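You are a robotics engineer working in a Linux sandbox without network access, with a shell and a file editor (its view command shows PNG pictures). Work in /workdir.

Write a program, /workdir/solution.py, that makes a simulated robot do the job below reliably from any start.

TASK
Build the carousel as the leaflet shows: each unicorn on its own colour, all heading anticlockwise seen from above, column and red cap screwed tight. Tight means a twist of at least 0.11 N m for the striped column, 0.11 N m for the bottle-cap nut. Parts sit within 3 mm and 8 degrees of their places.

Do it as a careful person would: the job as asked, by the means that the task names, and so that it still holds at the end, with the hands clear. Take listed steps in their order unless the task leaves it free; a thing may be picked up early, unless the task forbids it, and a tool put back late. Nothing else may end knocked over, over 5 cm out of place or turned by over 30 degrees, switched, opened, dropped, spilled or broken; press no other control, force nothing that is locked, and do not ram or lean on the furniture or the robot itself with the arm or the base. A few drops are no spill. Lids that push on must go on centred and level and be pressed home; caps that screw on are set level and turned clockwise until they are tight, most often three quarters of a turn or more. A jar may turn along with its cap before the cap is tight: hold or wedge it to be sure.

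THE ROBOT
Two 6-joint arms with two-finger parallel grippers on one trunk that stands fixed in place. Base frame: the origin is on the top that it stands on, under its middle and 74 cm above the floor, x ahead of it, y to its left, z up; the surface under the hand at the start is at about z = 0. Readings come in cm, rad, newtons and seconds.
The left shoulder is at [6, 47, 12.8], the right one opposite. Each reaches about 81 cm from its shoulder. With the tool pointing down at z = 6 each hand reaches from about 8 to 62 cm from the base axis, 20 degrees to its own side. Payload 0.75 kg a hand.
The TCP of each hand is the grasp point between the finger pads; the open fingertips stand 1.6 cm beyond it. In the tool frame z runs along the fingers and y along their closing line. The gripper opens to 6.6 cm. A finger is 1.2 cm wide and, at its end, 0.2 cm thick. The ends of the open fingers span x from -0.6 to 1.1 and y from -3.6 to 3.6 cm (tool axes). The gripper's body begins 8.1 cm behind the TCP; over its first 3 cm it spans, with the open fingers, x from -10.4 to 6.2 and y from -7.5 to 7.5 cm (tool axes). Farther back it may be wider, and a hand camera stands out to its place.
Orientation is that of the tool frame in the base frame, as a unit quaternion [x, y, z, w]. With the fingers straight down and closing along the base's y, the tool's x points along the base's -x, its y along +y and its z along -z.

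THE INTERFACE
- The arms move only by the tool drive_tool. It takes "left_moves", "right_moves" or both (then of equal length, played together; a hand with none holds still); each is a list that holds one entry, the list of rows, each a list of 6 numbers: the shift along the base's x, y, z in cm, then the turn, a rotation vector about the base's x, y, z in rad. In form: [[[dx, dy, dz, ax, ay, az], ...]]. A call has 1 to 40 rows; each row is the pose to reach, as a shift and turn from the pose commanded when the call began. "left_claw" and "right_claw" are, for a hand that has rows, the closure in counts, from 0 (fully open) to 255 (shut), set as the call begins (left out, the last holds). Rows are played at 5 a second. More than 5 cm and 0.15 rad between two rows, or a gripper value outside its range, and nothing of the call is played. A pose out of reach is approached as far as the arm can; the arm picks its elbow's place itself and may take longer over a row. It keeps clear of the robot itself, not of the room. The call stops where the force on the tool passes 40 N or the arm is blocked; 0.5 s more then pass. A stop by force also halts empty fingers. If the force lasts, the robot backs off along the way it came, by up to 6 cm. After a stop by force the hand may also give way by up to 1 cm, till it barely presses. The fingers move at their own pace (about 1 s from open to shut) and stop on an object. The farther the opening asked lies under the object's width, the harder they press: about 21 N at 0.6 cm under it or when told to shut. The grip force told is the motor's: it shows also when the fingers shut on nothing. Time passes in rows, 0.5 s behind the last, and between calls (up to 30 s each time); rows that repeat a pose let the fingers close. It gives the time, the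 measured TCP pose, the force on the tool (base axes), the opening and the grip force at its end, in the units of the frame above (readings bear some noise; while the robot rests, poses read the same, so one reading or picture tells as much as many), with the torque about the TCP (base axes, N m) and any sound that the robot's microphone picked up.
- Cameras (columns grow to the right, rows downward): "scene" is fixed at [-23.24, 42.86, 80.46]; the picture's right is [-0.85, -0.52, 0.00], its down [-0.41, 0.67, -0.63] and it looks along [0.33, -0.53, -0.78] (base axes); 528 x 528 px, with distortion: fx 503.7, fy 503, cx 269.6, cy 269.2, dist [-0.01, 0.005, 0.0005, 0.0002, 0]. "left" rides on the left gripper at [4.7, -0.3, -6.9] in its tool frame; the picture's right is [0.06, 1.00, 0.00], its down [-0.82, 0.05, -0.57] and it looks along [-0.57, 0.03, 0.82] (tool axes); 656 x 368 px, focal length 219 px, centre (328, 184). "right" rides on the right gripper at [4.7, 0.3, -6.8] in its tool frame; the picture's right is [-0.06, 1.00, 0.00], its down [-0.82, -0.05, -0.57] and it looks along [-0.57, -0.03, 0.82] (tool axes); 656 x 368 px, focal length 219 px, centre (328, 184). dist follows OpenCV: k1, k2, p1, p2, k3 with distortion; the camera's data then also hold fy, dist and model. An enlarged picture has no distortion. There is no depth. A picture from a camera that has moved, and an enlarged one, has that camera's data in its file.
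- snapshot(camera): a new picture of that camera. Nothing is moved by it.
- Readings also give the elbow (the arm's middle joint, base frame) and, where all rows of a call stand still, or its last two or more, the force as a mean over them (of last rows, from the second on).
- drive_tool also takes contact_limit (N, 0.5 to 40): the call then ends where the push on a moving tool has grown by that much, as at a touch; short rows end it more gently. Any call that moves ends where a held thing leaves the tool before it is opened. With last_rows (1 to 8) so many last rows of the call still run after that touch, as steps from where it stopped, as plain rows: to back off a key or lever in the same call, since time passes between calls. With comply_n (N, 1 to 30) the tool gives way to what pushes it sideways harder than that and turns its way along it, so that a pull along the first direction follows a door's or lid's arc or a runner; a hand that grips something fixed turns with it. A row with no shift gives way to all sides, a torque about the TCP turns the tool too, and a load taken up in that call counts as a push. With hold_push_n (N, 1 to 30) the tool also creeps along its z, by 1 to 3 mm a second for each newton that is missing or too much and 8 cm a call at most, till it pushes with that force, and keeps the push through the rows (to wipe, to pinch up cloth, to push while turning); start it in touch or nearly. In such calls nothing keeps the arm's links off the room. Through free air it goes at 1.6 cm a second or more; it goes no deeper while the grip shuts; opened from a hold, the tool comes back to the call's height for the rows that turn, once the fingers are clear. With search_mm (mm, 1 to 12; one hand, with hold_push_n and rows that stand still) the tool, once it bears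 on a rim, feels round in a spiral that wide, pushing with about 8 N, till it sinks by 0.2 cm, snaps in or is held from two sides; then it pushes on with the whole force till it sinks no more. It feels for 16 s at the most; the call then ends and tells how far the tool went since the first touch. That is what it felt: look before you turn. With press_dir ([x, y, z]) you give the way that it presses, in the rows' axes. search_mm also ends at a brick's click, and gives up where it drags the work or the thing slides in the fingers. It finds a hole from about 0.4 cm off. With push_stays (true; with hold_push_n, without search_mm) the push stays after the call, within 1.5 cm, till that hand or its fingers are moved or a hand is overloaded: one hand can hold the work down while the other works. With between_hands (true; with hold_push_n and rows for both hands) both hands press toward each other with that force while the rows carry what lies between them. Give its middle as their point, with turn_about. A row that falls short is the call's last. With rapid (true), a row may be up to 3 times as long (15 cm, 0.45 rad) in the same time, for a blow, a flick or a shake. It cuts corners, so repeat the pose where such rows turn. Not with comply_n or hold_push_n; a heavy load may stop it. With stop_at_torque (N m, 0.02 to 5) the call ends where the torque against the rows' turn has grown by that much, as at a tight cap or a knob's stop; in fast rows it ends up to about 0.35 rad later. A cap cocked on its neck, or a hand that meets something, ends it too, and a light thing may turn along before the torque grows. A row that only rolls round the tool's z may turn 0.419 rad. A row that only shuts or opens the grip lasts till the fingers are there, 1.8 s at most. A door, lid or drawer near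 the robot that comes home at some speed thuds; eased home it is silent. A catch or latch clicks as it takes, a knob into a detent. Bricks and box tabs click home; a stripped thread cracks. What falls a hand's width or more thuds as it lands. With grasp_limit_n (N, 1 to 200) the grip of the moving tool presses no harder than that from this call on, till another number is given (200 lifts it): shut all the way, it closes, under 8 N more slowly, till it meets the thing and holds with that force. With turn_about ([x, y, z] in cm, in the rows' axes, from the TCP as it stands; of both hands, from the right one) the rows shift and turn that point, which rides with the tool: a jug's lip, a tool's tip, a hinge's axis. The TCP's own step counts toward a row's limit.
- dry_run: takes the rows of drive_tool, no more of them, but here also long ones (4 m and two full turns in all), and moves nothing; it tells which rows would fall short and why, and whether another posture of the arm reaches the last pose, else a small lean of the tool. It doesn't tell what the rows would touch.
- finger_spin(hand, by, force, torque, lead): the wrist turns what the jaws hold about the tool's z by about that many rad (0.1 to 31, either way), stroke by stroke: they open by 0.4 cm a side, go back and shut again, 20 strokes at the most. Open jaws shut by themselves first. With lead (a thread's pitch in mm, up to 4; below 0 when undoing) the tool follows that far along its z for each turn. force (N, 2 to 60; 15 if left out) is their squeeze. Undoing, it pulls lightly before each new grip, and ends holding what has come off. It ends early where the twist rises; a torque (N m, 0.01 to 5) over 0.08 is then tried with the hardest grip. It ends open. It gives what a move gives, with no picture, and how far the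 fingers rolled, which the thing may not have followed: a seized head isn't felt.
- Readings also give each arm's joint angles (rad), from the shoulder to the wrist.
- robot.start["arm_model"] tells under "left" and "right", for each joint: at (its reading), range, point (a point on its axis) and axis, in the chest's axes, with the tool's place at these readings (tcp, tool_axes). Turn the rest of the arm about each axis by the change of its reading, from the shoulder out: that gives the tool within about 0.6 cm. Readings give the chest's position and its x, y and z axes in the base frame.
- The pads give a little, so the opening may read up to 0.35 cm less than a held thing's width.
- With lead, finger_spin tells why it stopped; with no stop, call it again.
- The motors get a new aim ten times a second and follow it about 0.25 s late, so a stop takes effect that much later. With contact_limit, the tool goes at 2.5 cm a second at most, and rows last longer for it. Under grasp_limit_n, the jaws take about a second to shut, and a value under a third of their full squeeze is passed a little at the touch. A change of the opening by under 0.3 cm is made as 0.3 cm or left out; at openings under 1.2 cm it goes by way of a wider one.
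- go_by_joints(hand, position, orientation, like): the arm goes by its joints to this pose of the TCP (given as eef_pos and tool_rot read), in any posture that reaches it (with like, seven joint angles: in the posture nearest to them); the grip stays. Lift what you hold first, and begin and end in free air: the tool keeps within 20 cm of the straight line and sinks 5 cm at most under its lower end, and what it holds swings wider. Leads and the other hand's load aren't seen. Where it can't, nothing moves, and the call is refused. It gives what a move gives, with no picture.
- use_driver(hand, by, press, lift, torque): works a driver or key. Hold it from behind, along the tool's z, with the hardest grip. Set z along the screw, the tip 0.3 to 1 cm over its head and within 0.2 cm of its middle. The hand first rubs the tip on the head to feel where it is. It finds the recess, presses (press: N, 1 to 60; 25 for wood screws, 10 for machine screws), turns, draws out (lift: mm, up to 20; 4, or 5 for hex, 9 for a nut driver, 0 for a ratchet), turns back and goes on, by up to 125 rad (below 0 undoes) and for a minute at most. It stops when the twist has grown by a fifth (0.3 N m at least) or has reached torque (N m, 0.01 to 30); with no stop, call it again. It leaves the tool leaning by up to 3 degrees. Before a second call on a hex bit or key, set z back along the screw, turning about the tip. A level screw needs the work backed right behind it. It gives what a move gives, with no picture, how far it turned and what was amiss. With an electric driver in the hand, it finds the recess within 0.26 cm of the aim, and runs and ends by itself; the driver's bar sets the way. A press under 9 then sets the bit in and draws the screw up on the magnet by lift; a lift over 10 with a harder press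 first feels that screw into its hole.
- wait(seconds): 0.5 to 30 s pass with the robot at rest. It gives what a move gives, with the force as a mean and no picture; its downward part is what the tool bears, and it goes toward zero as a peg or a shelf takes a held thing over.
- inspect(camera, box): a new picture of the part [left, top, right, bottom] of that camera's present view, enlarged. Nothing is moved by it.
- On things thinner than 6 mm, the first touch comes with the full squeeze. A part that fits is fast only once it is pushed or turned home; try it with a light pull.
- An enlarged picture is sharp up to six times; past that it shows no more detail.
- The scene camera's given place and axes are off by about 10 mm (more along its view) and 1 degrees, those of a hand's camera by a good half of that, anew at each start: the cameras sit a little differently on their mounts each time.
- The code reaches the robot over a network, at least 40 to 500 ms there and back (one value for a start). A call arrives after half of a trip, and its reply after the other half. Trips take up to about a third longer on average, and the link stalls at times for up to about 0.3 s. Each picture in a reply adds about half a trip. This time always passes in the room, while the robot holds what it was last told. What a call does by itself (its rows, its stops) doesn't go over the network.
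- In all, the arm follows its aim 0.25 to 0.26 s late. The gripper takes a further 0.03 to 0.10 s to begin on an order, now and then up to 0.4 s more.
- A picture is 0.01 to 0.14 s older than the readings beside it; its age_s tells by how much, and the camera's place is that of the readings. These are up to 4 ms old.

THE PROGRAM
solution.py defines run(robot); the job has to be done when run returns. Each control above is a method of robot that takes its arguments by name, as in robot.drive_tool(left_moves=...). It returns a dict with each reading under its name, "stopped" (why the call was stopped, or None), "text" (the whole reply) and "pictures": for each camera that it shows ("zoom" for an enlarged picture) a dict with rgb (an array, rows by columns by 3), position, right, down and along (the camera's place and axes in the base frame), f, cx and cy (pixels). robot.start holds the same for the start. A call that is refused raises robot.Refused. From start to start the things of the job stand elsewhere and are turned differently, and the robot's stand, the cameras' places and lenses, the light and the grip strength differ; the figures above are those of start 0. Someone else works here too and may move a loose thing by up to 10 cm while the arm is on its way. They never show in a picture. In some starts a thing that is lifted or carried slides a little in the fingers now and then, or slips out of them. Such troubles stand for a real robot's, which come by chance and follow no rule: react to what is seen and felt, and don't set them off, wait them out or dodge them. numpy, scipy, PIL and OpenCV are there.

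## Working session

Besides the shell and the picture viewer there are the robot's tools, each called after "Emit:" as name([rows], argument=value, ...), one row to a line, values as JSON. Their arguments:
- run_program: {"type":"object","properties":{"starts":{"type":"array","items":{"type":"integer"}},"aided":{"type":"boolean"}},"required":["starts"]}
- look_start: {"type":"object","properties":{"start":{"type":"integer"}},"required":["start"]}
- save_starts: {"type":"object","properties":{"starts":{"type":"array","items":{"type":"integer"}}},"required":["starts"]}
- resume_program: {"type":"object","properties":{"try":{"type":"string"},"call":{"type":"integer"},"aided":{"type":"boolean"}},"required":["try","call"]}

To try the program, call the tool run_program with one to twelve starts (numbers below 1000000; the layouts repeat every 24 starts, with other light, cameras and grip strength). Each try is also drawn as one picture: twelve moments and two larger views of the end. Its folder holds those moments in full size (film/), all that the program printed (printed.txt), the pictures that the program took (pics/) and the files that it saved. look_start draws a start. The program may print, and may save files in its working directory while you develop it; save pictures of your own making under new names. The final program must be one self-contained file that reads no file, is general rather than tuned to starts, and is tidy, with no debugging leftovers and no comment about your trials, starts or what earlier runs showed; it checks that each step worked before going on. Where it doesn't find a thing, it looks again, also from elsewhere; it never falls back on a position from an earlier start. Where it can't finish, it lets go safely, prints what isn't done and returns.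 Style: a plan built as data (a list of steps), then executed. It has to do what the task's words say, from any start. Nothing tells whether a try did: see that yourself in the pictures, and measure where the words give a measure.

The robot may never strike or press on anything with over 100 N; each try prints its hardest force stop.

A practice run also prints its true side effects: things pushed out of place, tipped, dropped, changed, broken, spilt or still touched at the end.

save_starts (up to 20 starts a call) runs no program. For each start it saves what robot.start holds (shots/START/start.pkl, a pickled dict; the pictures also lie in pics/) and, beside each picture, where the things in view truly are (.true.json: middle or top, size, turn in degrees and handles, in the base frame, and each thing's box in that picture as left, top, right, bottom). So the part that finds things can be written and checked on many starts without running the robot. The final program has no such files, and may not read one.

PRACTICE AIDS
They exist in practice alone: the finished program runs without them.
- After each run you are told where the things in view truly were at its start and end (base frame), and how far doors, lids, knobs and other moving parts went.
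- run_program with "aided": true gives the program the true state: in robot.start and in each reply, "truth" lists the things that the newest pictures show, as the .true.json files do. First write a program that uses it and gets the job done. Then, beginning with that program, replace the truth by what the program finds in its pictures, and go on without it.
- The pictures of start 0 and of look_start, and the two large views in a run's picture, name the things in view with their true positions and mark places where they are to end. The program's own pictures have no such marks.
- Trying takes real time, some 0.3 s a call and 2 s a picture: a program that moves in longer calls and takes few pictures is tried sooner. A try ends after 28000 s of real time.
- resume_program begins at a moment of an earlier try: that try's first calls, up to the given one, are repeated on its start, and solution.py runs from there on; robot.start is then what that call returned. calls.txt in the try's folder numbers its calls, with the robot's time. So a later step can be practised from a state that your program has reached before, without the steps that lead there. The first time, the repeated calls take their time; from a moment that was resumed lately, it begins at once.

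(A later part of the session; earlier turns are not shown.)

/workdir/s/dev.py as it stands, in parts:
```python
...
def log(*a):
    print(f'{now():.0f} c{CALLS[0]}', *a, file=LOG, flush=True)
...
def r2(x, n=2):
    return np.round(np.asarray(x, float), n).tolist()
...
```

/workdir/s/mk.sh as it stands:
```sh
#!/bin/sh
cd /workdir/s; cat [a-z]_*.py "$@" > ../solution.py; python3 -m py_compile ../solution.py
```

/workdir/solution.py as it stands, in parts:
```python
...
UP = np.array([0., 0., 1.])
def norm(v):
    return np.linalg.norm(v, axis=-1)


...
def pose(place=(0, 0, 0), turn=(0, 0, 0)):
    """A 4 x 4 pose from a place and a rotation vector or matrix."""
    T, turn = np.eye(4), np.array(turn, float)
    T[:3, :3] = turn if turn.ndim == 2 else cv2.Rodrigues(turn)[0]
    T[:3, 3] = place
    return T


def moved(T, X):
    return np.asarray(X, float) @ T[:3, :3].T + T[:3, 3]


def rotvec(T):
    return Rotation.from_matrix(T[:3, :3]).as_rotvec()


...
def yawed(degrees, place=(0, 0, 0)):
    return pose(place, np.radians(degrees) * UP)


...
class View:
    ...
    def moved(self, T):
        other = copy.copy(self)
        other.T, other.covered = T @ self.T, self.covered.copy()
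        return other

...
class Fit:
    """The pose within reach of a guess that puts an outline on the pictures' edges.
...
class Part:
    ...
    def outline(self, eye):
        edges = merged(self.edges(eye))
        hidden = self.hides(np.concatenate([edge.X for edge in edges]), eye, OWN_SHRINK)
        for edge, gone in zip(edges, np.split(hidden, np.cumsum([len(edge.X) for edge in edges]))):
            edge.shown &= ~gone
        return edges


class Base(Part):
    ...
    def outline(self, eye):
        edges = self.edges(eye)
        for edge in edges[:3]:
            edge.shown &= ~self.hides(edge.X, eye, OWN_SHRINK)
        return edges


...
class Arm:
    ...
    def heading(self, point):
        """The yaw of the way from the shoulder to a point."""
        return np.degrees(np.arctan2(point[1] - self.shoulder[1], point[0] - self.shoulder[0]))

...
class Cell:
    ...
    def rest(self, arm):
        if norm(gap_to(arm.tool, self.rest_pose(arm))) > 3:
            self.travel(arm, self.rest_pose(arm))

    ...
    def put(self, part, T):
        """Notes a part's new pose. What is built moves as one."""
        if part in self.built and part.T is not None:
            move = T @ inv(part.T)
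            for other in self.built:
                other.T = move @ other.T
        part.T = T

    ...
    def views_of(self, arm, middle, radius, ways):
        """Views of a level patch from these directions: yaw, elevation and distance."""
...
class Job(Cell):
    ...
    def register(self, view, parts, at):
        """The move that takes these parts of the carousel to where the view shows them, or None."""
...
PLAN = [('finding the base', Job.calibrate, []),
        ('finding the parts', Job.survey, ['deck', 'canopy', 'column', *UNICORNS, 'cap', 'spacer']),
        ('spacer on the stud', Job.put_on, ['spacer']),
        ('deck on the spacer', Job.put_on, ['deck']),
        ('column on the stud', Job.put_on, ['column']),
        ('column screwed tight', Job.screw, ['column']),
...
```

```bash
cd /workdir; sed -n 298,354p solution.py; sed -n 690,1076p solution.py
```

```text
class Fit:
    """The pose within reach of a guess that puts an outline on the pictures' edges.

    slack is the spread of the guess along and about its own axes (cm, rad). share tells how much of the visible
    outline lies on edges, and support how much outline that is."""

    def __init__(self, views, outline, guess, slack, reach=.6):
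        prior = np.diag(1 / np.r_[np.broadcast_to(slack[0], 3), np.broadcast_to(slack[1], 3)] ** 2)
        T, rounds_left = guess, 2
        while rounds_left:
            finds, widest = [], 0
            for view in views:
                edges = outline(view.eye(T))
                pixels = reach * view.focal / np.median(norm(np.concatenate([edge.X for edge in edges]) - view.eye(T)))
                widest = max(widest, pixels)
                while pixels > 9:
                    view, pixels = view.halved(), pixels / 2
                finds.append((view, max(pixels, 2.5), *find_edges(view, edges, T, max(pixels, 2.5))))
            for turn in range(4):
                off = inv(guess) @ T
                H, b, self.support = prior.copy(), -prior @ np.r_[off[:3, 3], rotvec(off)], 0.
                for view, pixels, (X, uv, normal, weight), _ in finds:
                    seen, scale = inv(view.T) @ T, max(.5, pixels / (1 + 1.3 * turn))
                    d = moved(seen, X)
                    miss = ((uv - view.project(moved(T, X))) * normal).sum(1)
                    G = np.c_[normal, -(normal * d[:, :2]).sum(1) / d[:, 2]] * (view.focal / d[:, 2:]) @ seen[:3, :3]
                    J = np.c_[G, np.cross(X, G)]
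                    w = weight / (1 + (miss / scale) ** 2) ** 2 / (2 * scale) ** 2
                    H += J.T @ (J * w[:, None])
                    b += J.T @ (w * miss)
                    self.support += weight[np.abs(miss) < 1.2].sum()
                step = np.linalg.solve(H, b)
                T = T @ pose(step[:3], step[3:])
            rounds_left -= widest < 4
            reach *= .6
        self.T, self.sought = T, sum(find[3] for find in finds)
        self.share = self.support / max(self.sought, 1)
        self.merit = self.support * self.share


def best_fit(views, outline, guesses, slack, reach, enough):
    """The fit from the first guess that is good enough, or else the best. A later guess has to be clearly better."""
    fits = []
    for guess in guesses:
        fits.append(Fit(views, outline, guess, slack, reach))
        if fits[-1].share > enough:
            break
    return max(fits, key=lambda fit: fit.merit * (1.15 if fit is fits[0] else 1))


# ---------------------------------------------------------------- the parts
# Each has its origin in the middle of its underside. level is where that lies in the finished carousel.

COLOURS = ['pink', 'yellow', 'green', 'blue', 'purple']  # the deck's fields, anticlockwise
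STUD = .39
TIP = 1.6  # the fingertips, beyond the grasp point
SQUASH = .7  # how much thinner a unicorn looks between the fingers
# ---------------------------------------------------------------- the arms

JOINTS = [0, 1, 3, 4, 5, 6]
OPEN = 6.6
ROLL = 2.8  # how far the wrist turns either way
STIFFNESS = 20000  # of the big joints, in N cm for each radian
LEAD = .125 / (2 * np.pi)  # the threads' way for each radian


def finger_outline(opening):
    """The edges of both fingers that the hand's camera sees, in the tool frame."""
    edges = []
    for sign in (-1, 1):
        near, far, root, back, heel = (np.array([x, sign * (y + opening / 2), z]) for x, y, z in (
            (.99, -.005, 1.61), (.031, -.018, 1.594), (-1.549, .426, -2.7), (.989, .193, 1.61), (1.557, 1.432, -1.2)))
        edges += [line(.9 * near + .1 * far, .1 * near + .9 * far, 14, (0, -sign, 0), 'black', 'lit', darker=1),
                  line(.97 * far + .03 * root, root, 40, (0, -sign, 0), 'black', 'lit', darker=1),
                  line(.97 * back + .03 * heel, heel, 40, (1, 0, 0), 'black', 'lit', darker=1)]
    return edges


def cover_fingers(view, opening):
    """Masks the fingers in a view from their own hand, given in the tool frame."""
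    corners = np.array([(.99, 0, 1.61), (.03, 0, 1.59), (-2.7, .75, -5.8), (-2.7, 20, -5.8), (1.8, 40, -2.3),
                        (1.8, 1.9, -2.3), (.99, .19, 1.61)]) + [0, opening / 2, 0]
    for sign in (-1, 1):
        uv = np.round(view.project(corners * [1, sign, 1])).clip(-30000, 30000).astype(np.int32)
        cv2.fillPoly(view.covered, [uv], 1)
        cv2.polylines(view.covered, [uv], True, 1, 5)


# The hand's convex pieces, each between two rectangles (x, x, y, y, z): finger, its root, rail, camera, motor, wrist.
HAND = np.array([((0, 1, 0, .2, TIP), (-2.7, 2.8, 0, 3.2, -6)), ((-2.7, 2.8, 0, 3.2, -6), (-2.7, 2.8, 0, 3.2, -8)),
                 ((-2.7, 2.7, -7.5, 7.5, -8.1), (-3.5, 3.5, -7.5, 7.5, -12)),
                 ((3.2, 6.2, -2.2, 2.2, -6.5), (3.2, 6.5, -2.2, 2.2, -11)),
                 ((-10.4, -3.5, -2.5, 2.5, -9), (-10.4, -3.5, -2.5, 2.5, -15)),
                 ((-3.5, 3.5, -3.5, 3.5, -12), (-3.5, 3.5, -3.5, 3.5, -23))])


def hand_pieces(opening):
    """Points that fill each piece of the hand."""
    pieces = [np.array([(x, y, z) for x0, x1, y0, y1, z in np.linspace(*piece, 4)
                        for x in (x0, (x0 + x1) / 2, x1) for y in (y0, (y0 + y1) / 2, y1)]) for piece in HAND]
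    return [(piece + [0, opening / 2, 0]) * [1, sign, 1] for piece in pieces[:2] for sign in (-1, 1)] + pieces[2:]


def hand_distance(X, opening):
    """How far points, given in the tool frame, lie from the hand."""
    x, y, z = X[:, 0], np.abs(X[:, 1]) - opening / 2 * (np.arange(len(HAND)) < 2)[:, None], X[:, 2]
    front, back = HAND.transpose(1, 2, 0)[..., None]
    x0, x1, y0, y1, z0 = front + (back - front) * ramp(z, front[4], back[4])
    return np.sqrt(((x - x.clip(x0, x1)) ** 2 + (y - y.clip(y0, y1)) ** 2 + (z - z0) ** 2).min(0))


class Arm:
    """One arm with its camera. Its poses are the true ones, as far as the flaws of its joints are known."""

    def __init__(self, robot, readings, side):
        self.robot, self.readings, self.side = robot, readings, side
        model = robot.start['arm_model'][side]
        chest = pose(readings['chest position'], np.transpose(readings['chest axes']))
        self.zero, self.limits = np.array(model['at'])[JOINTS], np.array(model['range'])[JOINTS]
        self.limits[3:5] = [-1.9, 1.9], [.3, self.limits[4, 1]]
        self.pivots = moved(chest, model['point'])[JOINTS]
        self.axes = unit(np.array(model['axis'])[JOINTS] @ chest[:3, :3].T)
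        self.home = chest @ pose(model['tcp'], Rotation.from_matrix(np.transpose(model['tool_axes'])).as_matrix())
        self.shoulder = self.pivots[1]
        self.flaws = np.zeros(12)  # each joint's offset, then its sag under load
        self.lens = View(robot.start['pictures'][side]).moved(inv(self.chain(self.q)[0]))  # in the tool frame
        self.sign = np.sign(self.shoulder[1])
        self.clockwise = np.sign(self.axes[5] @ self.home[:3, 2])  # the sense of the last joint
        self.tint = np.ones(3, np.float32)  # the camera's colour cast
        self.aim, self.trim = self.q, np.zeros(6)  # the joints' command, and how far off it they were found to rest
        self.cleared = {}  # what the robot has told about poses near its shoulder
        self.load, self.grip = None, None  # the part in the hand, and its pose in the tool frame

    def reading(self, name):
        return np.array(self.readings[f'{self.side}_{name}'])

    def call(self, control, **arguments):
        try:
            reply = getattr(self.robot, control)(**arguments)
        except self.robot.Refused as refusal:
            raise Trouble(f'the {self.side} arm refused: {refusal}') from None
        self.readings.update({key: value for key, value in reply.items() if key != 'pictures'})
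        if self.load:
            self.load.T = self.tool @ self.grip
        return reply

    def chain(self, q):
        """The tool's pose and Jacobian of a flawless arm."""
        T, pivots, axes = np.eye(4), np.zeros((6, 3)), np.zeros((6, 3))
        for i in range(6):
            pivots[i], axes[i] = moved(T, self.pivots[i]), T[:3, :3] @ self.axes[i]
            R = cv2.Rodrigues(axes[i] * (q[i] - self.zero[i]))[0]
            T = pose(pivots[i] - R @ pivots[i], R) @ T
        T = T @ self.home
        return T, np.r_[np.cross(axes, T[:3, 3] - pivots).T, axes.T]

    def bend(self, q):
        """By how much the joints stand off their readings."""
        T, J = self.chain(q)
        load = J.T @ np.r_[-UP, np.cross(T[:3, :3] @ [-1, 0, -12], -UP)] / 40
        return self.flaws[:6] + self.flaws[6:] * load

    def tool_at(self, q):
        return self.chain(q + self.bend(q))[0]

    @property
    def q(self):
        q = self.reading('joint angles')[JOINTS]
        T, J = self.chain(q)
        return q + np.linalg.lstsq(J[:3], self.reading('eef_pos') - T[:3, 3], rcond=.05)[0]

    @property
    def tool(self):
        return self.tool_at(self.q)

    @property
    def opening(self):
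        return float(self.reading('opening'))

    def holds(self, part):
        return max(.35 * part.width, part.width - .45) < self.opening < part.width + .25

    def solve(self, T, near=None):
        """The joint readings that put the tool at T, or None if it is out of reach."""
        wrist = moved(T, [0, 0, -norm(self.home[:3, 3] - self.pivots[4])]) - self.shoulder
        if norm(wrist) > norm(self.pivots[2] - self.shoulder) + norm(self.pivots[4] - self.pivots[2]) - .4:
            return None
        if near is None:
            was = self.pivots[4] - self.shoulder
            swing = wrap(np.arctan2(wrist[1], wrist[0]) - np.arctan2(was[1], was[0])) * self.axes[0, 2]
            q = np.array([self.zero[0] + swing, norm(wrist) / 30 - 1.5, 3.6 - norm(wrist) / 22, 0, 1.5, 0])
            q[5] = rotvec(inv(self.chain(q)[0]) @ T)[2] * self.clockwise
        else:
            q = near + self.bend(near)
        weights = np.repeat([1, 20], 3)
        for _ in range(40):
            there, J = self.chain(q)
            miss, J = gap_to(there, T) * weights, J * weights[:, None]
            if norm(miss) < .003:
                q = q - self.bend(q - self.bend(q))
                q = wrap(q) if near is None else q
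                within, spare = q.clip(self.limits[:, 0] + .03, self.limits[:, 1] - .03), 0 if near is None else .06
                return within if (np.abs(within - q) <= [0, 0, 0, 0, 0, spare]).all() else None
            step = np.linalg.solve(J.T @ J + .3 * np.eye(6), J.T @ miss)
            q += step * min(1, .4 / np.abs(step).max())
        return None

    def ease(self, q):
        """A mark for a posture: 0 for a comfortable one, less for one that is stretched or twisted."""
        return -float(3 * ramp(q[2], .7, .2) + ramp(abs(q[3]), .5, 1.8) + 2 * ramp(q[4], .7, .3) + ramp(q[4], 1.9, 2.2)
                      + ramp(abs(q[5]), .5, 3) + ramp(abs(q[5]), 2.8, 3))

    def clears_itself(self, T, opening, spare):
        """Whether the hand gets down to T at this opening, with that much to spare toward the robot's own body."""
        key, q = (T.round(1).tobytes(), self.load or opening, spare), self.solve(T)
        if key not in self.cleared and q[2] > 2.2:
            if not self.load:
                self.set_opening(opening)
            poses = [self.chain(p)[0] for p in np.linspace(self.aim, self.solve(raised(T, 7), q), 12)]
            poses.append(shifted(self.chain(q)[0], spare * (unit((self.shoulder - T[:3, 3]) * [1, 1, 0]) - UP)))
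            rows = [gap_to(poses[0], there).tolist() for there in poses[1:]]
            self.cleared[key] = f'{len(rows)} (' not in self.call('dry_run', **{f'{self.side}_moves': [rows]})['text']
        return self.cleared.get(key, True)

    def straight(self, q, T, pace=1.):
        """Joint readings along the straight way from q to T, or None."""
        start, path = self.tool_at(q), []
        gap = gap_to(start, T)
        n = int(max(norm(gap[:3]) / pace, norm(gap[3:]) / .1)) + 1
        for i in range(n):
            q = self.solve(between(start, T, (i + 1) / n), q)
            if q is None:
                return None
            path.append(q)
        return path

    def rows(self, a, b):
        """How many rows the way by the joints from a to b takes at full pace."""
        poses = [self.chain(q)[0] for q in np.linspace(a, b, 9)]
        gaps = np.array([gap_to(A, B) for A, B in zip(poses, poses[1:])])
        return int(8 * max(norm(gaps[:, :3]).max() / 3.5, norm(gaps[:, 3:]).max() / .115)) + 1

    def droop(self, q):
        """By how much the joints rest off their command, and the half width of their friction."""
        sag = np.array([0, .0155 + .016 * q[1], .0065, 0, 0, 0])
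        return sag + self.trim, np.array([.003, .006 + .6 * sag[1], .007, .003, .005, .004])

    def anchor(self):
        """Gives the arm a known command that leaves it where it is."""
        self.trim *= 0
        aim = self.q - self.droop(self.q)[0]
        T = self.chain(aim)[0]
        with suppress(Trouble):
            self.call('go_by_joints', hand=self.side, position=T[:3, 3].tolist(),
                      orientation=Rotation.from_matrix(T[:3, :3]).as_quat().tolist(),
                      like=self.reading('joint angles').tolist())
            self.aim = aim

    def steps(self, a, b):
        """The joint commands that lead from a to b in rows of a length that is allowed."""
        gap = gap_to(self.chain(a)[0], self.chain(b)[0])
        rows = abs(b[5] - a[5]) / .4 if (a[:5] == b[:5]).all() else max(norm(gap[:3]) / 4.7, norm(gap[3:]) / .145)
        return np.linspace(a, b, int(rows) + 2)[1:]

    def command(self, aims, opening=None, **options):
        """Plays a list of joint commands. Tells why it was stopped, if it was."""
        if opening is not None:
            options[f'{self.side}_claw'] = int(round(255 * (1 - min(opening, OPEN) / OPEN)))
        aims = [aim for a, b in zip([self.aim, *aims], aims) for aim in self.steps(a, b)]
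        for first in range(0, len(aims), 24):
            start, batch = self.chain(self.aim)[0], aims[first:first + 24]
            rows = [gap_to(start, self.chain(aim)[0]).tolist() for aim in batch]
            stopped = self.call('drive_tool', **{f'{self.side}_moves': [rows]}, **options)['stopped']
            self.aim = batch[-1]
            if stopped:
                self.aim = self.q
                self.anchor()
            if self.load and not self.holds(self.load):
                raise Trouble(f'the {self.load.name} slipped out of the {self.side} hand')
            if stopped:
                return stopped

    def play(self, path, **options):
        """Moves along a list of joint readings, with the joints' sag and friction made up for."""
        path = [self.q, *path, path[-1]]
        steps = np.diff(path[:-1], axis=0)
        aims = []
        for q, step in zip(path, [steps[0], *steps, steps[-1]]):
            sag, friction = self.droop(q)
            aims.append(q - sag + .9 * friction * np.clip(step / (.2 * np.abs(step[:5]).max() + .0003), -1, 1))
        return self.command(aims + [path[-1] - sag], **options)

    def way_to(self, *poses, pace=1.):
        path = [self.q]
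        for T in poses:
            leg = self.straight(path[-1], T, pace)
            if leg is None:
                raise Trouble(f'the {self.side} hand cannot reach that far')
            path += leg
        return path[1:]

    def slide(self, T, pace=1., **options):
        return self.play(self.way_to(T, pace=pace), **options)

    def settle(self, T, within=.12, rise=1.):
        """Comes down to T through free air, again and again until it rests near enough."""
        path = self.way_to(T)
        for _ in range(5):
            if self.play(path):
                raise Trouble(f'the {self.side} hand met something')
            self.trim = np.clip(self.trim + .7 * (self.q - path[-1]), -.02, .02)
            miss = norm(gap_to(self.tool, T) * [1, 1, .5, 5, 5, 2])
            if miss < within:
                return
            if miss > .8:
                self.anchor()
            top = self.straight(path[-1], raised(T, rise), 2) or path
            aside = np.maximum(.012 - np.abs(top[-1] - path[-1]), 0) * np.sign(self.q - path[-1])
            path = [path[-1] + share * (top[-1] - path[-1] + aside) for share in (.5, 1, .75, .5, .25, 0)]
        if norm(gap_to(self.tool, T)[:3]) > .7:
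            raise Trouble(f'the {self.side} hand does not get to its place')

    def set_opening(self, opening):
        if abs(opening - self.opening) > .1:
            self.command([self.aim] * (5 if abs(opening - self.opening) > 2.5 else 3), opening)

    def wind_back(self):
        """Turns the last joint alone anticlockwise, as far as it goes."""
        self.command([np.r_[self.aim[:5], -self.clockwise * ROLL]])

    def circling(self, axis, turns, push):
        """Leans down with push (N), and gives the commands that then turn the hand clockwise about an upright axis."""
        path, start = [self.q], self.tool
        for turn in turns:
            path.append(self.solve(pose(axis - turn * LEAD * UP, -turn * UP) @ pose(-axis) @ start, path[-1]))
            if path[-1] is None:
                raise Trouble(f'the {self.side} hand cannot turn that far')
        self.trim *= 0
        aims = np.array(path) - self.droop(path[0])[0] - push * self.chain(path[0])[1][2] / STIFFNESS
        self.command(list(np.linspace(self.aim, aims[0], 4)[1:]))
        return list(aims[2:])

    def relax(self):
        self.command([self.q - self.droop(self.q)[0]] * 2)

    def spin(self, axis, push):
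        """Turns as far as the wrist goes. Tells whether the twist rose before that."""
        angle = max(ROLL - self.clockwise * self.q[5], .1)
        aims = self.circling(axis, np.linspace(0, angle, int(angle / .14) + 2), push)
        stopped = self.command(aims, stop_at_torque=.1)
        self.relax()
        return bool(stopped)

    def wring(self, axis, push, wanted):
        """Turns on in small steps until the wrist bears the twist wanted. Gives the most that it bore twice running."""
        twists = [0]
        for aim in self.circling(axis, np.arange(0, 1.2, .05), push):
            self.command([aim] * 2)
            twists.append(-self.reading('wrist_torque') @ self.tool[:3, 2])
            if min(twists[-2:]) > wanted:
                break
        self.relax()
        return np.minimum(twists[1:], twists[:-1]).max()

    def aimed(self, point, yaw, elevation, distance, off=20):
        """The tool pose from which the camera looks down at a point, off degrees beside the fingers' direction."""
        T, slope = hand_pose((0, 0, 0), yaw, 90 - elevation - off), np.radians(elevation)
        eye = point - distance * (bearing(yaw) * np.cos(slope) - UP * np.sin(slope))
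        return shifted(T, eye - moved(T, self.lens.T[:3, 3]))

    def heading(self, point):
        """The yaw of the way from the shoulder to a point."""
        return np.degrees(np.arctan2(point[1] - self.shoulder[1], point[0] - self.shoulder[0]))

    def body(self):
        """Points on the hand and the forearm."""
        tool = self.tool
        forearm = np.linspace(moved(tool, [0, 0, -20]), self.reading('elbow'), 10)
        return np.concatenate([moved(tool, piece) for piece in hand_pieces(self.opening)]
                              + [forearm + 3 * way for way in np.r_[np.eye(3), -np.eye(3)]])

    def picture(self, box=None):
        """A picture whose camera pose is given in the tool frame, as mounted by design."""
        if box is None:
            view = View(self.call('snapshot', camera=self.side)['pictures'][self.side])
        else:
            view = View(self.call('inspect', camera=self.side, box=[int(round(b)) for b in box])['pictures']['zoom'])
        return view.moved(inv(self.chain(self.q)[0]))

    def find_mount(self):
        """Works out from the fingers' outlines how the camera really sits on the hand."""
        self.set_opening(OPEN)
        self.lens = self.picture()
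        middle = self.lens.project([0, 0, 0])
        shots = [(self.lens, self.opening)]
        for opening in (4.5, 2.5):
            self.set_opening(opening)
            shots.append((self.picture(np.r_[middle - [131, 74], middle + [131, 74]]), self.opening))
        across, along = np.linspace(-1.4, 1.4, 5), np.linspace(-2.4, 2.4, 7)
        guesses = [pose(self.lens.T[:3, :3] @ (x, y, z)) for x in across for y in across for z in along]
        fits = [Fit([self.lens], lambda eye: finger_outline(shots[0][1]), guess, (.5, .01)) for guess in guesses]
        best = max(fits, key=lambda fit: fit.merit)
        if best.share < .6:
            raise Trouble(f'the {self.side} camera does not make out the fingers')
        x = np.r_[best.T[:3, 3], rotvec(best.T)]
        for reach in (4, 2):
            finds = [find_edges(view, finger_outline(opening), pose(x[:3], x[3:]), reach)[0] for view, opening in shots]

            def misses(x):
                return np.concatenate([x / np.repeat([.6, .01], 3)] + [
                    ((uv - view.project(moved(pose(x[:3], x[3:]), X))) * normal).sum(1) / .4
                    for (view, _), (X, uv, normal, _) in zip(shots, finds)])
            x = least_squares(misses, x, loss='soft_l1').x
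        self.lens = self.lens.moved(inv(pose(x[:3], x[3:])))
        cover_fingers(self.lens, OPEN)

    def look(self, at=None):
        """A view in the base frame with the fingers masked, enlarged to the points given."""
        tool, box = self.tool, None
        if at is not None:
            size = np.array(self.lens.covered.shape[::-1])
            uv = self.lens.project(moved(inv(tool), at)).clip(0, size)
            span = np.maximum(uv.max(0) - uv.min(0), size / 5)
            span = size * (span / size).max()
            corner = ((uv.max(0) + uv.min(0) - span) / 2).clip(0, size - span)
            box = np.r_[corner, corner + span] if span[0] < .9 * size[0] else None
        view = self.picture(box)
        view.T, view.image = self.lens.T, view.image / self.tint
        cover_fingers(view, self.opening)
        view.q = self.q
        return view.moved(tool)


# ---------------------------------------------------------------- the table and the ways about it

BOARD = .6  # the top of the boards that the parts lie on

# How the left hand looks at the base: turn from its heading, elevation and distance. The right one mirrors that.
BASE_VIEWS = [(0, 60, 28), (0, 45, 38), (50, 58, 24), (0, 82, 21), (-55, 60, 24), (-130, 88, 24), (110, 80, 26),
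              (0, 55, 26)]
# How it looks over its side of the table: at x and y, toward which yaw and from which elevation.
TABLE_VIEWS = [(12, 22, -90, 68), (10, 25, -175, 60), (12, 26, 90, 75), (18, 24, -5, 60)]
```

```bash
cd /workdir; for d in runs/085_*; do echo $d; grep -h " leaning \| nudge " $d/log.txt | cut -c1-200; done; python w/meas.py; grep -l "LEAN" runs/*/log.txt
```

```text
runs/085_start155
820 c363 leaning right pi [4.6, -0.3] ye [4.6, 0.2] gr [4.7, 0.1] bl [-0.3, -0.0] pu [-4.6, -0.1] -> []  
runs/085_start156
794 c380 leaning right pi [0.0, 4.8] ye [4.6, -0.4] gr [0.7, -0.3] bl [0.1, -0.1] pu [-0.0, -0.2] -> ['pink']  
810 c386 nudge right pink unicorn 0
815 c390 leaning right pi [-4.8, -0.1] ye [4.6, -0.4] gr [0.4, -0.3] bl [-0.1, -0.1] pu [0.0, -0.1] -> []  
runs/085_start157
938 c388 leaning right pi [-4.7, 0.1] ye [-0.0, 4.9] gr [0.1, -0.3] bl [0.7, 0.6] pu [-4.4, -0.4] -> ['yellow']  
956 c394 nudge right yellow unicorn 0
962 c398 leaning right pi [-4.7, -0.0] ye [-4.7, 0.0] gr [0.0, -0.2] bl [0.4, -0.0] pu [-4.5, -0.4] -> []  
runs/085_start158
810 c392 leaning right pi [4.7, 0.0] ye [4.8, -0.0] gr [4.4, -0.0] bl [-0.0, 0.9] pu [-4.7, -0.1] -> []  
runs/085_start159
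804 c360 leaning right pi [0.1, 0.2] ye [-3.9, -0.1] gr [4.7, 0.1] bl [0.1, 0.4] pu [-4.8, 0.0] -> []  
runs/085_start160
768 c370 leaning right pi [-0.8, -0.0] ye [-0.0, -0.3] gr [1.2, -0.2] bl [0.1, -0.1] pu [0.1, -0.0] -> []  
runs/085_start161
800 c378 leaning right pi [-0.5, -0.1] ye [-4.7, -0.4] gr [4.1, -0.7] bl [-0.1, 0.6] pu [-4.6, -0.1] -> []  
runs/085_start162
915 c381 leaning right pi [-4.7, -0.1] ye [-4.8, 0.1] gr [-0.0, -0.4] bl [0.3, -0.2] pu [4.7, 0.0] -> []  
runs/085_start163
880 c388 leaning right pi [4.6, -0.1] ye [4.7, 0.2] gr [0.1, 4.6] bl [-0.0, -0.4] pu [-3.9, -0.0] -> ['green']  
899 c395 nudge right green unicorn 0
905 c399 leaning right pi [4.6, -0.1] ye [4.7, 0.2] gr [-4.7, -0.1] bl [-0.1, -0.4] pu [-3.9, -0.1] -> []  
runs/085_start167
868 c383 leaning left pi [0.2, -0.1] ye [-0.2, 4.8] gr [4.7, -0.0] bl [4.7, -0.2] pu [0.8, -0.5] -> ['yellow']  
884 c389 nudge left yellow unicorn 0
890 c393 leaning left pi [0.1, -0.1] ye [-0.1, 4.8] gr [4.8, -0.1] bl [4.8, -0.2] pu [0.1, -0.5] -> ['yellow']  
907 c399 nudge left yellow unicorn 0.15
913 c403 leaning left pi [0.1, -0.1] ye [-0.1, -0.1] gr [4.8, -0.0] bl [4.7, -0.3] pu [0.3, -0.4] -> []  
runs/085_start170
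838 c366 leaning right pi [-4.6, -0.1] ye [-0.1, 4.8] gr [4.7, -0.2] bl [0.4, -0.2] pu [-0.7, -0.0] -> ['yellow']  
854 c372 nudge right yellow unicorn 0
860 c376 leaning right pi [-4.6, -0.1] ye [-4.8, -0.1] gr [4.7, -0.0] bl [0.5, -0.1] pu [0.8, -0.1] -> []  
runs/085_start172
860 c382 leaning left pi [-4.6, -0.1] ye [-3.4, 0.1] gr [0.1, 4.5] bl [0.1, -0.1] pu [4.7, 0.1] -> ['green']  
884 c390 nudge right green unicorn 0
890 c394 leaning right pi [-4.6, -0.1] ye [-4.9, 0.0] gr [-4.6, -0.2] bl [0.7, 0.1] pu [4.4, 0.2] -> []  
155 p r+0.25 t+0.01 |0.25| +0  y r+0.21 t-0.06 |0.22| +0  g r+0.19 t+0.04 |0.20| +0  b r+0.21 t+0.08 |0.23| +0  v r-0.21 t+0.06 |0.22| +0
156 p r-0.27 t-0.09 |0.28| +0  y r+0.11 t-0.00 |0.11| +0  b r+0.30 t+0.12 |0.32| +0  v r+0.06 t+0.00 |0.06| +1
157 p r-0.06 t-0.08 |0.10| +0  y r-0.31 t+0.02 |0.31| +0  g r-0.09 t+0.02 |0.09| +0
158 p r+0.21 t-0.08 |0.22| +0  y r+0.14 t-0.05 |0.15| +0  g r+0.17 t+0.00 |0.17| +0  b r+0.01 t-0.01 |0.01| -1  v r-0.18 t-0.07 |0.20| +0
159 p r-0.07 t+0.20 |0.21| +0  g r+0.25 t+0.11 |0.27| +0  b r+0.10 t+0.31 |0.33| +0  v r-0.22 t-0.08 |0.24| +0
160 p r+0.31 t-0.13 |0.33| +0  y r-0.10 t-0.09 |0.14| +0  g r-0.34 t+0.16 |0.38| +0  b r+0.11 t+0.11 |0.16| +0  v r+0.10 t-0.01 |0.10| +0
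161 p r-0.17 t-0.16 |0.23| +0  y r+0.10 t-0.11 |0.15| +0  g r+0.17 t+0.01 |0.17| +0  b r+0.05 t+0.10 |0.11| +0  v r-0.15 t+0.01 |0.15| +0
162 y r-0.30 t-0.02 |0.30| +0  g r-0.10 t+0.11 |0.15| +0  b r+0.09 t+0.10 |0.14| +0  v r+0.37 t+0.05 |0.38| +0
163 p r+0.22 t-0.05 |0.23| +0  y r+0.17 t-0.07 |0.19| +0  g r+0.03 t-0.03 |0.04| +0  b r-0.20 t-0.09 |0.22| +0  v r-0.17 t-0.10 |0.20| +0
167 p r+0.09 t-0.10 |0.14| -1  y r-0.10 t+0.21 |0.23| +0  g r-0.08 t+0.06 |0.10| +0  b r+0.03 t+0.11 |0.11| +0  v r+0.06 t-0.05 |0.08| +1
170 p r-0.24 t-0.23 |0.33| +0  y r-0.33 t-0.11 |0.35| +0  g r+0.14 t-0.00 |0.14| +0  b r+0.08 t+0.11 |0.14| -1  v r+0.12 t-0.13 |0.18| +0
172 p r-0.26 t-0.11 |0.28| +0  y r-0.30 t-0.07 |0.31| +0  g r-0.34 t-0.03 |0.34| +0  b r+0.14 t+0.05 |0.15| -1
runs/059_start114/log.txt
```

```bash
cd /workdir; sed -n 1077,1334p solution.py
```

```text
class Cell:
    """Both arms, and what is known of the parts on the table."""

    def __init__(self, robot):
        readings = dict(robot.start)
        self.arms = [Arm(robot, readings, side) for side in ('left', 'right')]
        self.base, self.deck, self.canopy, self.column = Base(), Deck(), Canopy(), Column()
        self.unicorns, self.cap, self.spacer = [Unicorn(colour) for colour in COLOURS], Cap(), Spacer()
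        self.parts = [self.base, self.deck, self.canopy, self.column, *self.unicorns, self.cap, self.spacer]
        self.fixtures = [Trunk()]
        self.fixtures[0].T = pose()
        self.built = [self.base]

    def other(self, arm):
        return self.arms[arm is self.arms[0]]

    def known(self, *but):
        return [part for part in self.parts + self.fixtures if part.T is not None and part not in but]

    def gauge(self, arm, opening, skip=(), moving=True):
        """A function that tells how far the hand keeps from all else at a tool pose.

        For a hand that is moving, its load, the table and the other arm count as well."""
        load = arm.load if moving else None
        cloud = [moved(part.T, part.skin) for part in self.known(load, *skip)] + [self.other(arm).body()] * moving
        own = hand_pieces(opening) + ([moved(arm.grip, load.skin)] if load else [])
        cloud, own = np.concatenate(cloud), np.concatenate(own)
        ground = BOARD + (12.4 if self.column.T is None else 1.5) if moving else -9

        def room(T):
            near, X = moved(inv(T), cloud[norm(cloud - moved(T, [0, 0, -7])) < 20]), moved(T, own)
            leaflet = np.maximum(30 + X[:, 2] / 3 - X[:, 0], X[:, 2] - 27.5).min()
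            gaps = [4, X[:, 2].min() - ground, leaflet if leaflet > 1 else np.exp((leaflet - 1) / 6)]
            if len(near):
                gaps.append(hand_distance(near, opening).min())
                gaps += [load.distance(moved(inv(arm.grip), near)).min()] if load else []
            return min(gaps)
        return room

    def rest_pose(self, arm):
        return hand_pose((19, 28 * arm.sign, 24), -70 * arm.sign)

    def way(self, arm, goal, room):
        """Joint readings along a short way to the goal that keeps clear of everything, or None."""
        start = arm.q
        ends = [(end[:3, 3], room(end)) for end in (arm.tool_at(start), arm.tool_at(goal))]

        @cache
        def sweep(a, b):
            """The least share of the wanted gap that the hand keeps from a to b, and its path, slow where narrow."""
            worst, path, done, rows, gap = 1, [], 0, arm.rows(a, b), room(arm.tool_at(np.array(a)))
            while done < rows and worst > .3 and norm(np.subtract(b, a)) > .01:
                done = min(done + np.clip(gap / 2.5, .35, 1), rows)
                path.append(a + np.subtract(b, a) * done / rows)
                there = arm.tool_at(path[-1])
                gap, wanted = room(there), min(2.5, *(.8 * had + .2 * norm(there[:3, 3] - end) for end, had in ends))
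                worst = min(worst, (gap + .01) / (max(wanted, 0) + .01))
            return worst, path

        def around(q, *distances):
            """Postures above and beside this one, each after the cost of going there."""
            steps = [far * way for far in distances for way in (UP, *unit(ring(6) + .6 * UP))[:7 if far else 1]]
            return [(2 * norm(step) - step[2], tuple(p)) for step in steps
                    for p in [arm.solve(shifted(arm.tool_at(q), step), q)] if p is not None]

        best, way, first, last = .3, None, around(start, 0, 2, 4, 8, 13), around(goal, 0, 2, 4, 8, 13)
        vias = [(0, []), (15, [tuple(arm.solve(self.rest_pose(arm)))])]
        vias += [(cost + 8, [q]) for cost, q in around((start + goal) / 2, 10)]
        for _, stops in sorted((a + b + c, [tuple(start), p, *via, q, tuple(goal)])
                               for a, p in first for b, q in last for c, via in vias):
            legs = list(zip(stops, stops[1:]))
            if best < 1 and all(sweep(*leg)[0] > best for leg in legs[-1:] + legs):
                best, way = min(sweep(*leg)[0] for leg in legs), [q for leg in legs for q in sweep(*leg)[1]] or [goal]
        return way

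    def travel(self, arm, T, opening=None):
        """Takes the hand to T through free air."""
        goal = arm.solve(T)
        way = None if goal is None else self.way(arm, goal, self.gauge(arm, opening or arm.opening))
        if way is None:
            raise Trouble(f'there is no free way for the {arm.side} hand')
        arm.trim *= 0
        if arm.play(way, opening=opening) or norm(gap_to(arm.tool, T)[:3]) > 3.5:
            raise Trouble(f'the {arm.side} hand was held up on its way')

    def rest(self, arm):
        if norm(gap_to(arm.tool, self.rest_pose(arm))) > 3:
            self.travel(arm, self.rest_pose(arm))

    def free(self, arm, poses, gap=1.5):
        """Those of the tool poses that the hand can take."""
        room = self.gauge(arm, OPEN)
        return (T for T in poses if room(T) > gap and arm.solve(T) is not None)

    # ------------------------------------------------------------ seeing

    def look(self, arm, at=None):
        """A view with the other hand masked as well."""
        view, other = arm.look(at), self.other(arm)
        for piece in hand_pieces(other.opening):
            view.cover(moved(other.tool, piece))
        return view

    def outline(self, parts, T):
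        """The outline of these parts in the frame T, without what other parts hide, as a function of the eye."""
        bodies = [(part, inv(T) @ part.T) for part in self.known()]

        def outline(eye):
            edges = []
            for part, local in bodies:
                if part in parts:
                    own = merged([edge.moved(local) for edge in part.outline(moved(inv(local), eye))])
                    X = np.concatenate([edge.X for edge in own])
                    hidden = np.any([other.hides(moved(inv(L), X), moved(inv(L), eye), .04)
                                     for other, L in bodies if other is not part], axis=0)
                    for edge, gone in zip(own, np.split(hidden, np.cumsum([len(edge.X) for edge in own]))):
                        edge.shown &= ~gone
                    edges += own
            return edges
        return outline

    def put(self, part, T):
        """Notes a part's new pose. What is built moves as one."""
        if part in self.built and part.T is not None:
            move = T @ inv(part.T)
            for other in self.built:
                other.T = move @ other.T
        part.T = T

    def search(self, views, part, low, high):
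        """The best pose of a part between two corners of the table, and how well the views bear it out."""
        built = part in self.built
        others = [other for other in self.known(part, *self.built * built) if other.broad]
        best, was, level = (0, 0, None), part.T, part.level if built else BOARD - .1
        for score, guess in candidates(views, part, (*low, level), (*high, level), others):
            self.put(part, guess)
            outline = self.outline([part], guess)
            near = [view for view in views if view.sees(view.project(part.frame(0))).mean() > .4]
            if near and score > .5 * best[1]:
                starts = [guess @ yawed(turn) for turn in ((0, -12, 12, 180) if len(part.turns) > 1 else (0,))]
                starts += [shifted(guess, way) for way in ring(6) * max(part.size / 16, .6)]
                T = best_fit(near, outline, starts, (.7, part.slack), .7, .6).T
                fits = [Fit([view], outline, T, (.2, .02), .3) for view in near]
                share = sum(fit.support for fit in fits) / (sum(fit.sought for fit in fits) + 10)
                best = max(best, (share, score, T), key=lambda found: found[0] ** 2 * found[1])
        self.put(part, was)
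        return best

    def find_again(self, arm, part):
        """Looks for a part around where it was, from more and more sides."""
        views, middle = [], np.r_[part.place[:2], max(3, part.level * (part in self.built))]
        for turn, elevation in ((0, 62), (60, 60), (-60, 60), (180, 80)):
            views += self.views_of(arm, middle, 12 + part.size / 2, [(arm.heading(middle) + turn, elevation, 32)])
            share, _, T = self.search(views, part, middle[:2] - 12, middle[:2] + 12)
            if share > .5:
                return self.put(part, T)
        raise Trouble(f'the {part.name} is nowhere to be seen')

    def locate(self, arm):
        """Finds the carousel, which may have been pushed or turned."""
        self.find_again(arm, [part for part in self.built if part.broad][-1])

    def find_base(self, view):
        """The fit of the base in a view whose pose may be well off, or None."""
        guesses = [T for _, T in candidates([view], self.base, (8, -16, 0), (32, 16, 0), most=2)]
        fits = [Fit([view], self.base.outline, shifted(T, way), (2, (.08, .08, .001)), 1.5)
                for T in guesses for way in (0 * UP, 1.5 * UP, -1.5 * UP)]
        return max((fit for fit in fits if fit.share > .6), key=lambda fit: fit.merit, default=None)

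    def calibrate(self, _):
        """Finds the base, and each arm's flaws from how the base's look changes with the posture."""
        sightings, offs = [], []
        for arm in self.arms:
            arm.anchor()
            self.rest(arm)
        for arm in self.arms:
            arm.find_mount()
            arm.set_opening(OPEN)
            for turn, elevation, distance in BASE_VIEWS:
                middle = 2 * UP + (self.base.place if sightings else [19, 0, 0])
                yaw = arm.heading(middle) + arm.sign * turn
                for T in self.free(arm, [arm.aimed(middle, yaw, elevation, distance + more) for more in (0, 4, 8)]):
                    self.travel(arm, T)
                    view = self.look(arm, self.base.frame(3) if sightings else None)
                    arm.tint *= view.balance(middle + rings(60, (9.3, -2), (10, -2)))
                    fit = self.find_base(view)
                    if fit:
                        sightings.append((arm, view.q, inv(arm.tool_at(view.q)) @ fit.T))
                        offs = self.adjust(sightings)
                    break
            self.rest(arm)
            own = [off for off, seen in zip(offs, sightings) if seen[0] is arm]
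            if len(own) < 4 or np.median(own) > 6:
                raise Trouble(f'the {arm.side} camera does not make out the base')

    def adjust(self, sightings):
        """Sets the flaws with which all sightings show one base flat on the table. Gives how far off each one is."""
        def misses(x):
            for arm, flaws in zip(self.arms, x[:24].reshape(2, 12)):
                arm.flaws = flaws
            seen = [arm.tool_at(q) @ T for arm, q, T in sightings]
            offs = [np.r_[(T[:3, 3] - [*x[24:], 0]) / .1, T[:2, 2] / .005] for T in seen]
            return np.concatenate(offs + [x[:24] / .03])
        arm, q, T = sightings[-1]
        x = least_squares(misses, np.r_[self.arms[0].flaws, self.arms[1].flaws, moved(arm.tool_at(q), T[:3, 3])[:2]],
                          x_scale=np.repeat([.03, 1], [24, 2]), ftol=1e-3, loss='soft_l1', f_scale=1.5).x
        self.base.T = pose([*x[24:], 0])
        return norm(misses(x)[:-24].reshape(-1, 5))

    def views_of(self, arm, middle, radius, ways):
        """Views of a level patch from these directions: yaw, elevation and distance."""
        views = []
        for yaw, elevation, distance in ways:
            poses = [arm.aimed(middle, yaw, elevation + steeper, distance + more, 20)
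                     for more in (0, 4, 8) for steeper in (0, 12)]
            for T in self.free(arm, poses):
                self.travel(arm, T, opening=OPEN)
                views.append(self.look(arm, middle + ring(8) * radius))
                break
        return views

    def bare_spot(self, arm, part, avoid):
        """A pose for the part on the bare table, near where it is and far from other parts."""
        places = np.array([(x, y * arm.sign, 0) for x in range(10, 33, 2) for y in range(10, 41, 2)], float)
        radius, score = norm(part.skin[:, :2]).max(), np.zeros(len(places))
        ways = [(arm.heading(places.mean(0)) + turn, 70, 33) for turn in (0, 60)]
        for view in self.views_of(arm, (22, 25 * arm.sign, 3), 18, ways):
            uv = view.project(places[:, None] + rings(12, (radius / 2, 0), (radius + 1.5, 0)))
            score = np.maximum(score, (view.paint('grey')[view.pixels(uv)] * view.sees(uv)).mean(1))
        gaps = np.min([other.distance(moved(inv(other.T), places + UP)) for other in self.known(part)], axis=0) - radius
        marks = np.minimum(gaps, 5) + np.minimum(norm(places - avoid.place), 14) - norm(places - part.place) / 4
        return [pose(places[k]) for k in np.argsort(-marks) if score[k] > .9 and gaps[k] > 2]

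    def survey(self, parts):
        """Finds the loose parts."""
        sides = []
        for arm in self.arms:
            sides.append([view for x, y, yaw, elevation in TABLE_VIEWS
                          for view in self.views_of(arm, (x, y * arm.sign, 3), 18, [(yaw * arm.sign, elevation, 33)])])
            self.rest(arm)
        for part in parts:
            found = [(*self.search(views, part, (-8, 24 * arm.sign - 20), (40, 24 * arm.sign + 20)), arm, views)
                     for arm, views in zip(self.arms, sides)]
            share, _, part.T, arm, views = max(found, key=lambda f: f[0] ** 2 * f[1])
            if share < .4 and part.T is not None:
                ways = [(arm.heading(part.place) + turn, 55, 24) for turn in (-70, 0, 70)]
                views += self.views_of(arm, part.place + 2.5 * UP, 8, ways)
                share, _, part.T = self.search(views, part, part.place[:2] - 10, part.place[:2] + 10)
            if share < .2:
                raise Trouble(f'the {part.name} is nowhere to be seen')


# ---------------------------------------------------------------- taking and placing

TIGHT = .11  # N m
PUSH = 15  # N; the hand leans down while it screws, so that the base does not turn along
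```

```bash
cd /workdir; cat > w/x_final.py <<'E'


def audit_fit(c, views):
    """offsets of the unicorns' middles from their places on the deck"""
    deck, good = c.deck, []
    for p in c.unicorns:
        p.T = c.seat(p)
    fits = [(Fit([v], c.outline([deck], deck.T), deck.T @ yawed(a), (.5, (.03, .03, .1)), .7), v) for v in views[:3] for a in range(0, 360, 12)]
    c.put(deck, max(fits, key=lambda f: f[0].merit)[0].T)
    for v in views:
        move = c.register(v, [deck], deck.T)
        if move is not None:
            good.append(v.moved(inv(move)))
    out = []
    for p in c.unicorns:
        seat = p.T = c.seat(p)
        starts = [seat @ pose((0, 0, .6)) @ pose(turn=(a, f, 0)) @ pose((0, 0, -.6)) for f in (0, .08, -.08) for a in (0, -.08, .08)]
        fit = max((Fit(good, c.outline([p], seat), s, (.06, (.06, .06, .04)), .3) for s in starts), key=lambda f: f.merit)
        p.T = fit.T
        L = inv(seat) @ fit.T
        m = moved(L, [0, 0, 3.55]) - [0, 0, 3.55]
        out.append(f'{p.colour[:2]} sh{fit.share:.2f}/{fit.support:.0f} lean {r2(np.degrees(rotvec(L)), 1)} mid {r2(m * 10, 1)} |{norm(m) * 10:.1f}|')
    return len(good), out
def audit(c, _):
    views, middle = [], c.deck.place + 3 * UP
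    for arm in c.arms:
        with suppress(Trouble):
            for turn in (-55, -15, 25, 65):
                views += c.views_of(arm, middle, 9, [(arm.heading(middle) + arm.sign * turn, 22, 22)])
        with suppress(Trouble):
            c.rest(arm)
    try:
        n, out = audit_fit(c, views)
        log('AUDIT', len(views), n, '\n   ' + '\n   '.join(out))
    except Exception:
        log(traceback.format_exc())
PLAN.append(('audit', audit, []))
E
cd s; ./mk.sh dev.py ../w/x_final.py; cd ..; tail -5 solution.py
```

```text
        n, out = audit_fit(c, views)
        log('AUDIT', len(views), n, '\n   ' + '\n   '.join(out))
    except Exception:
        log(traceback.format_exc())
PLAN.append(('audit', audit, []))
```

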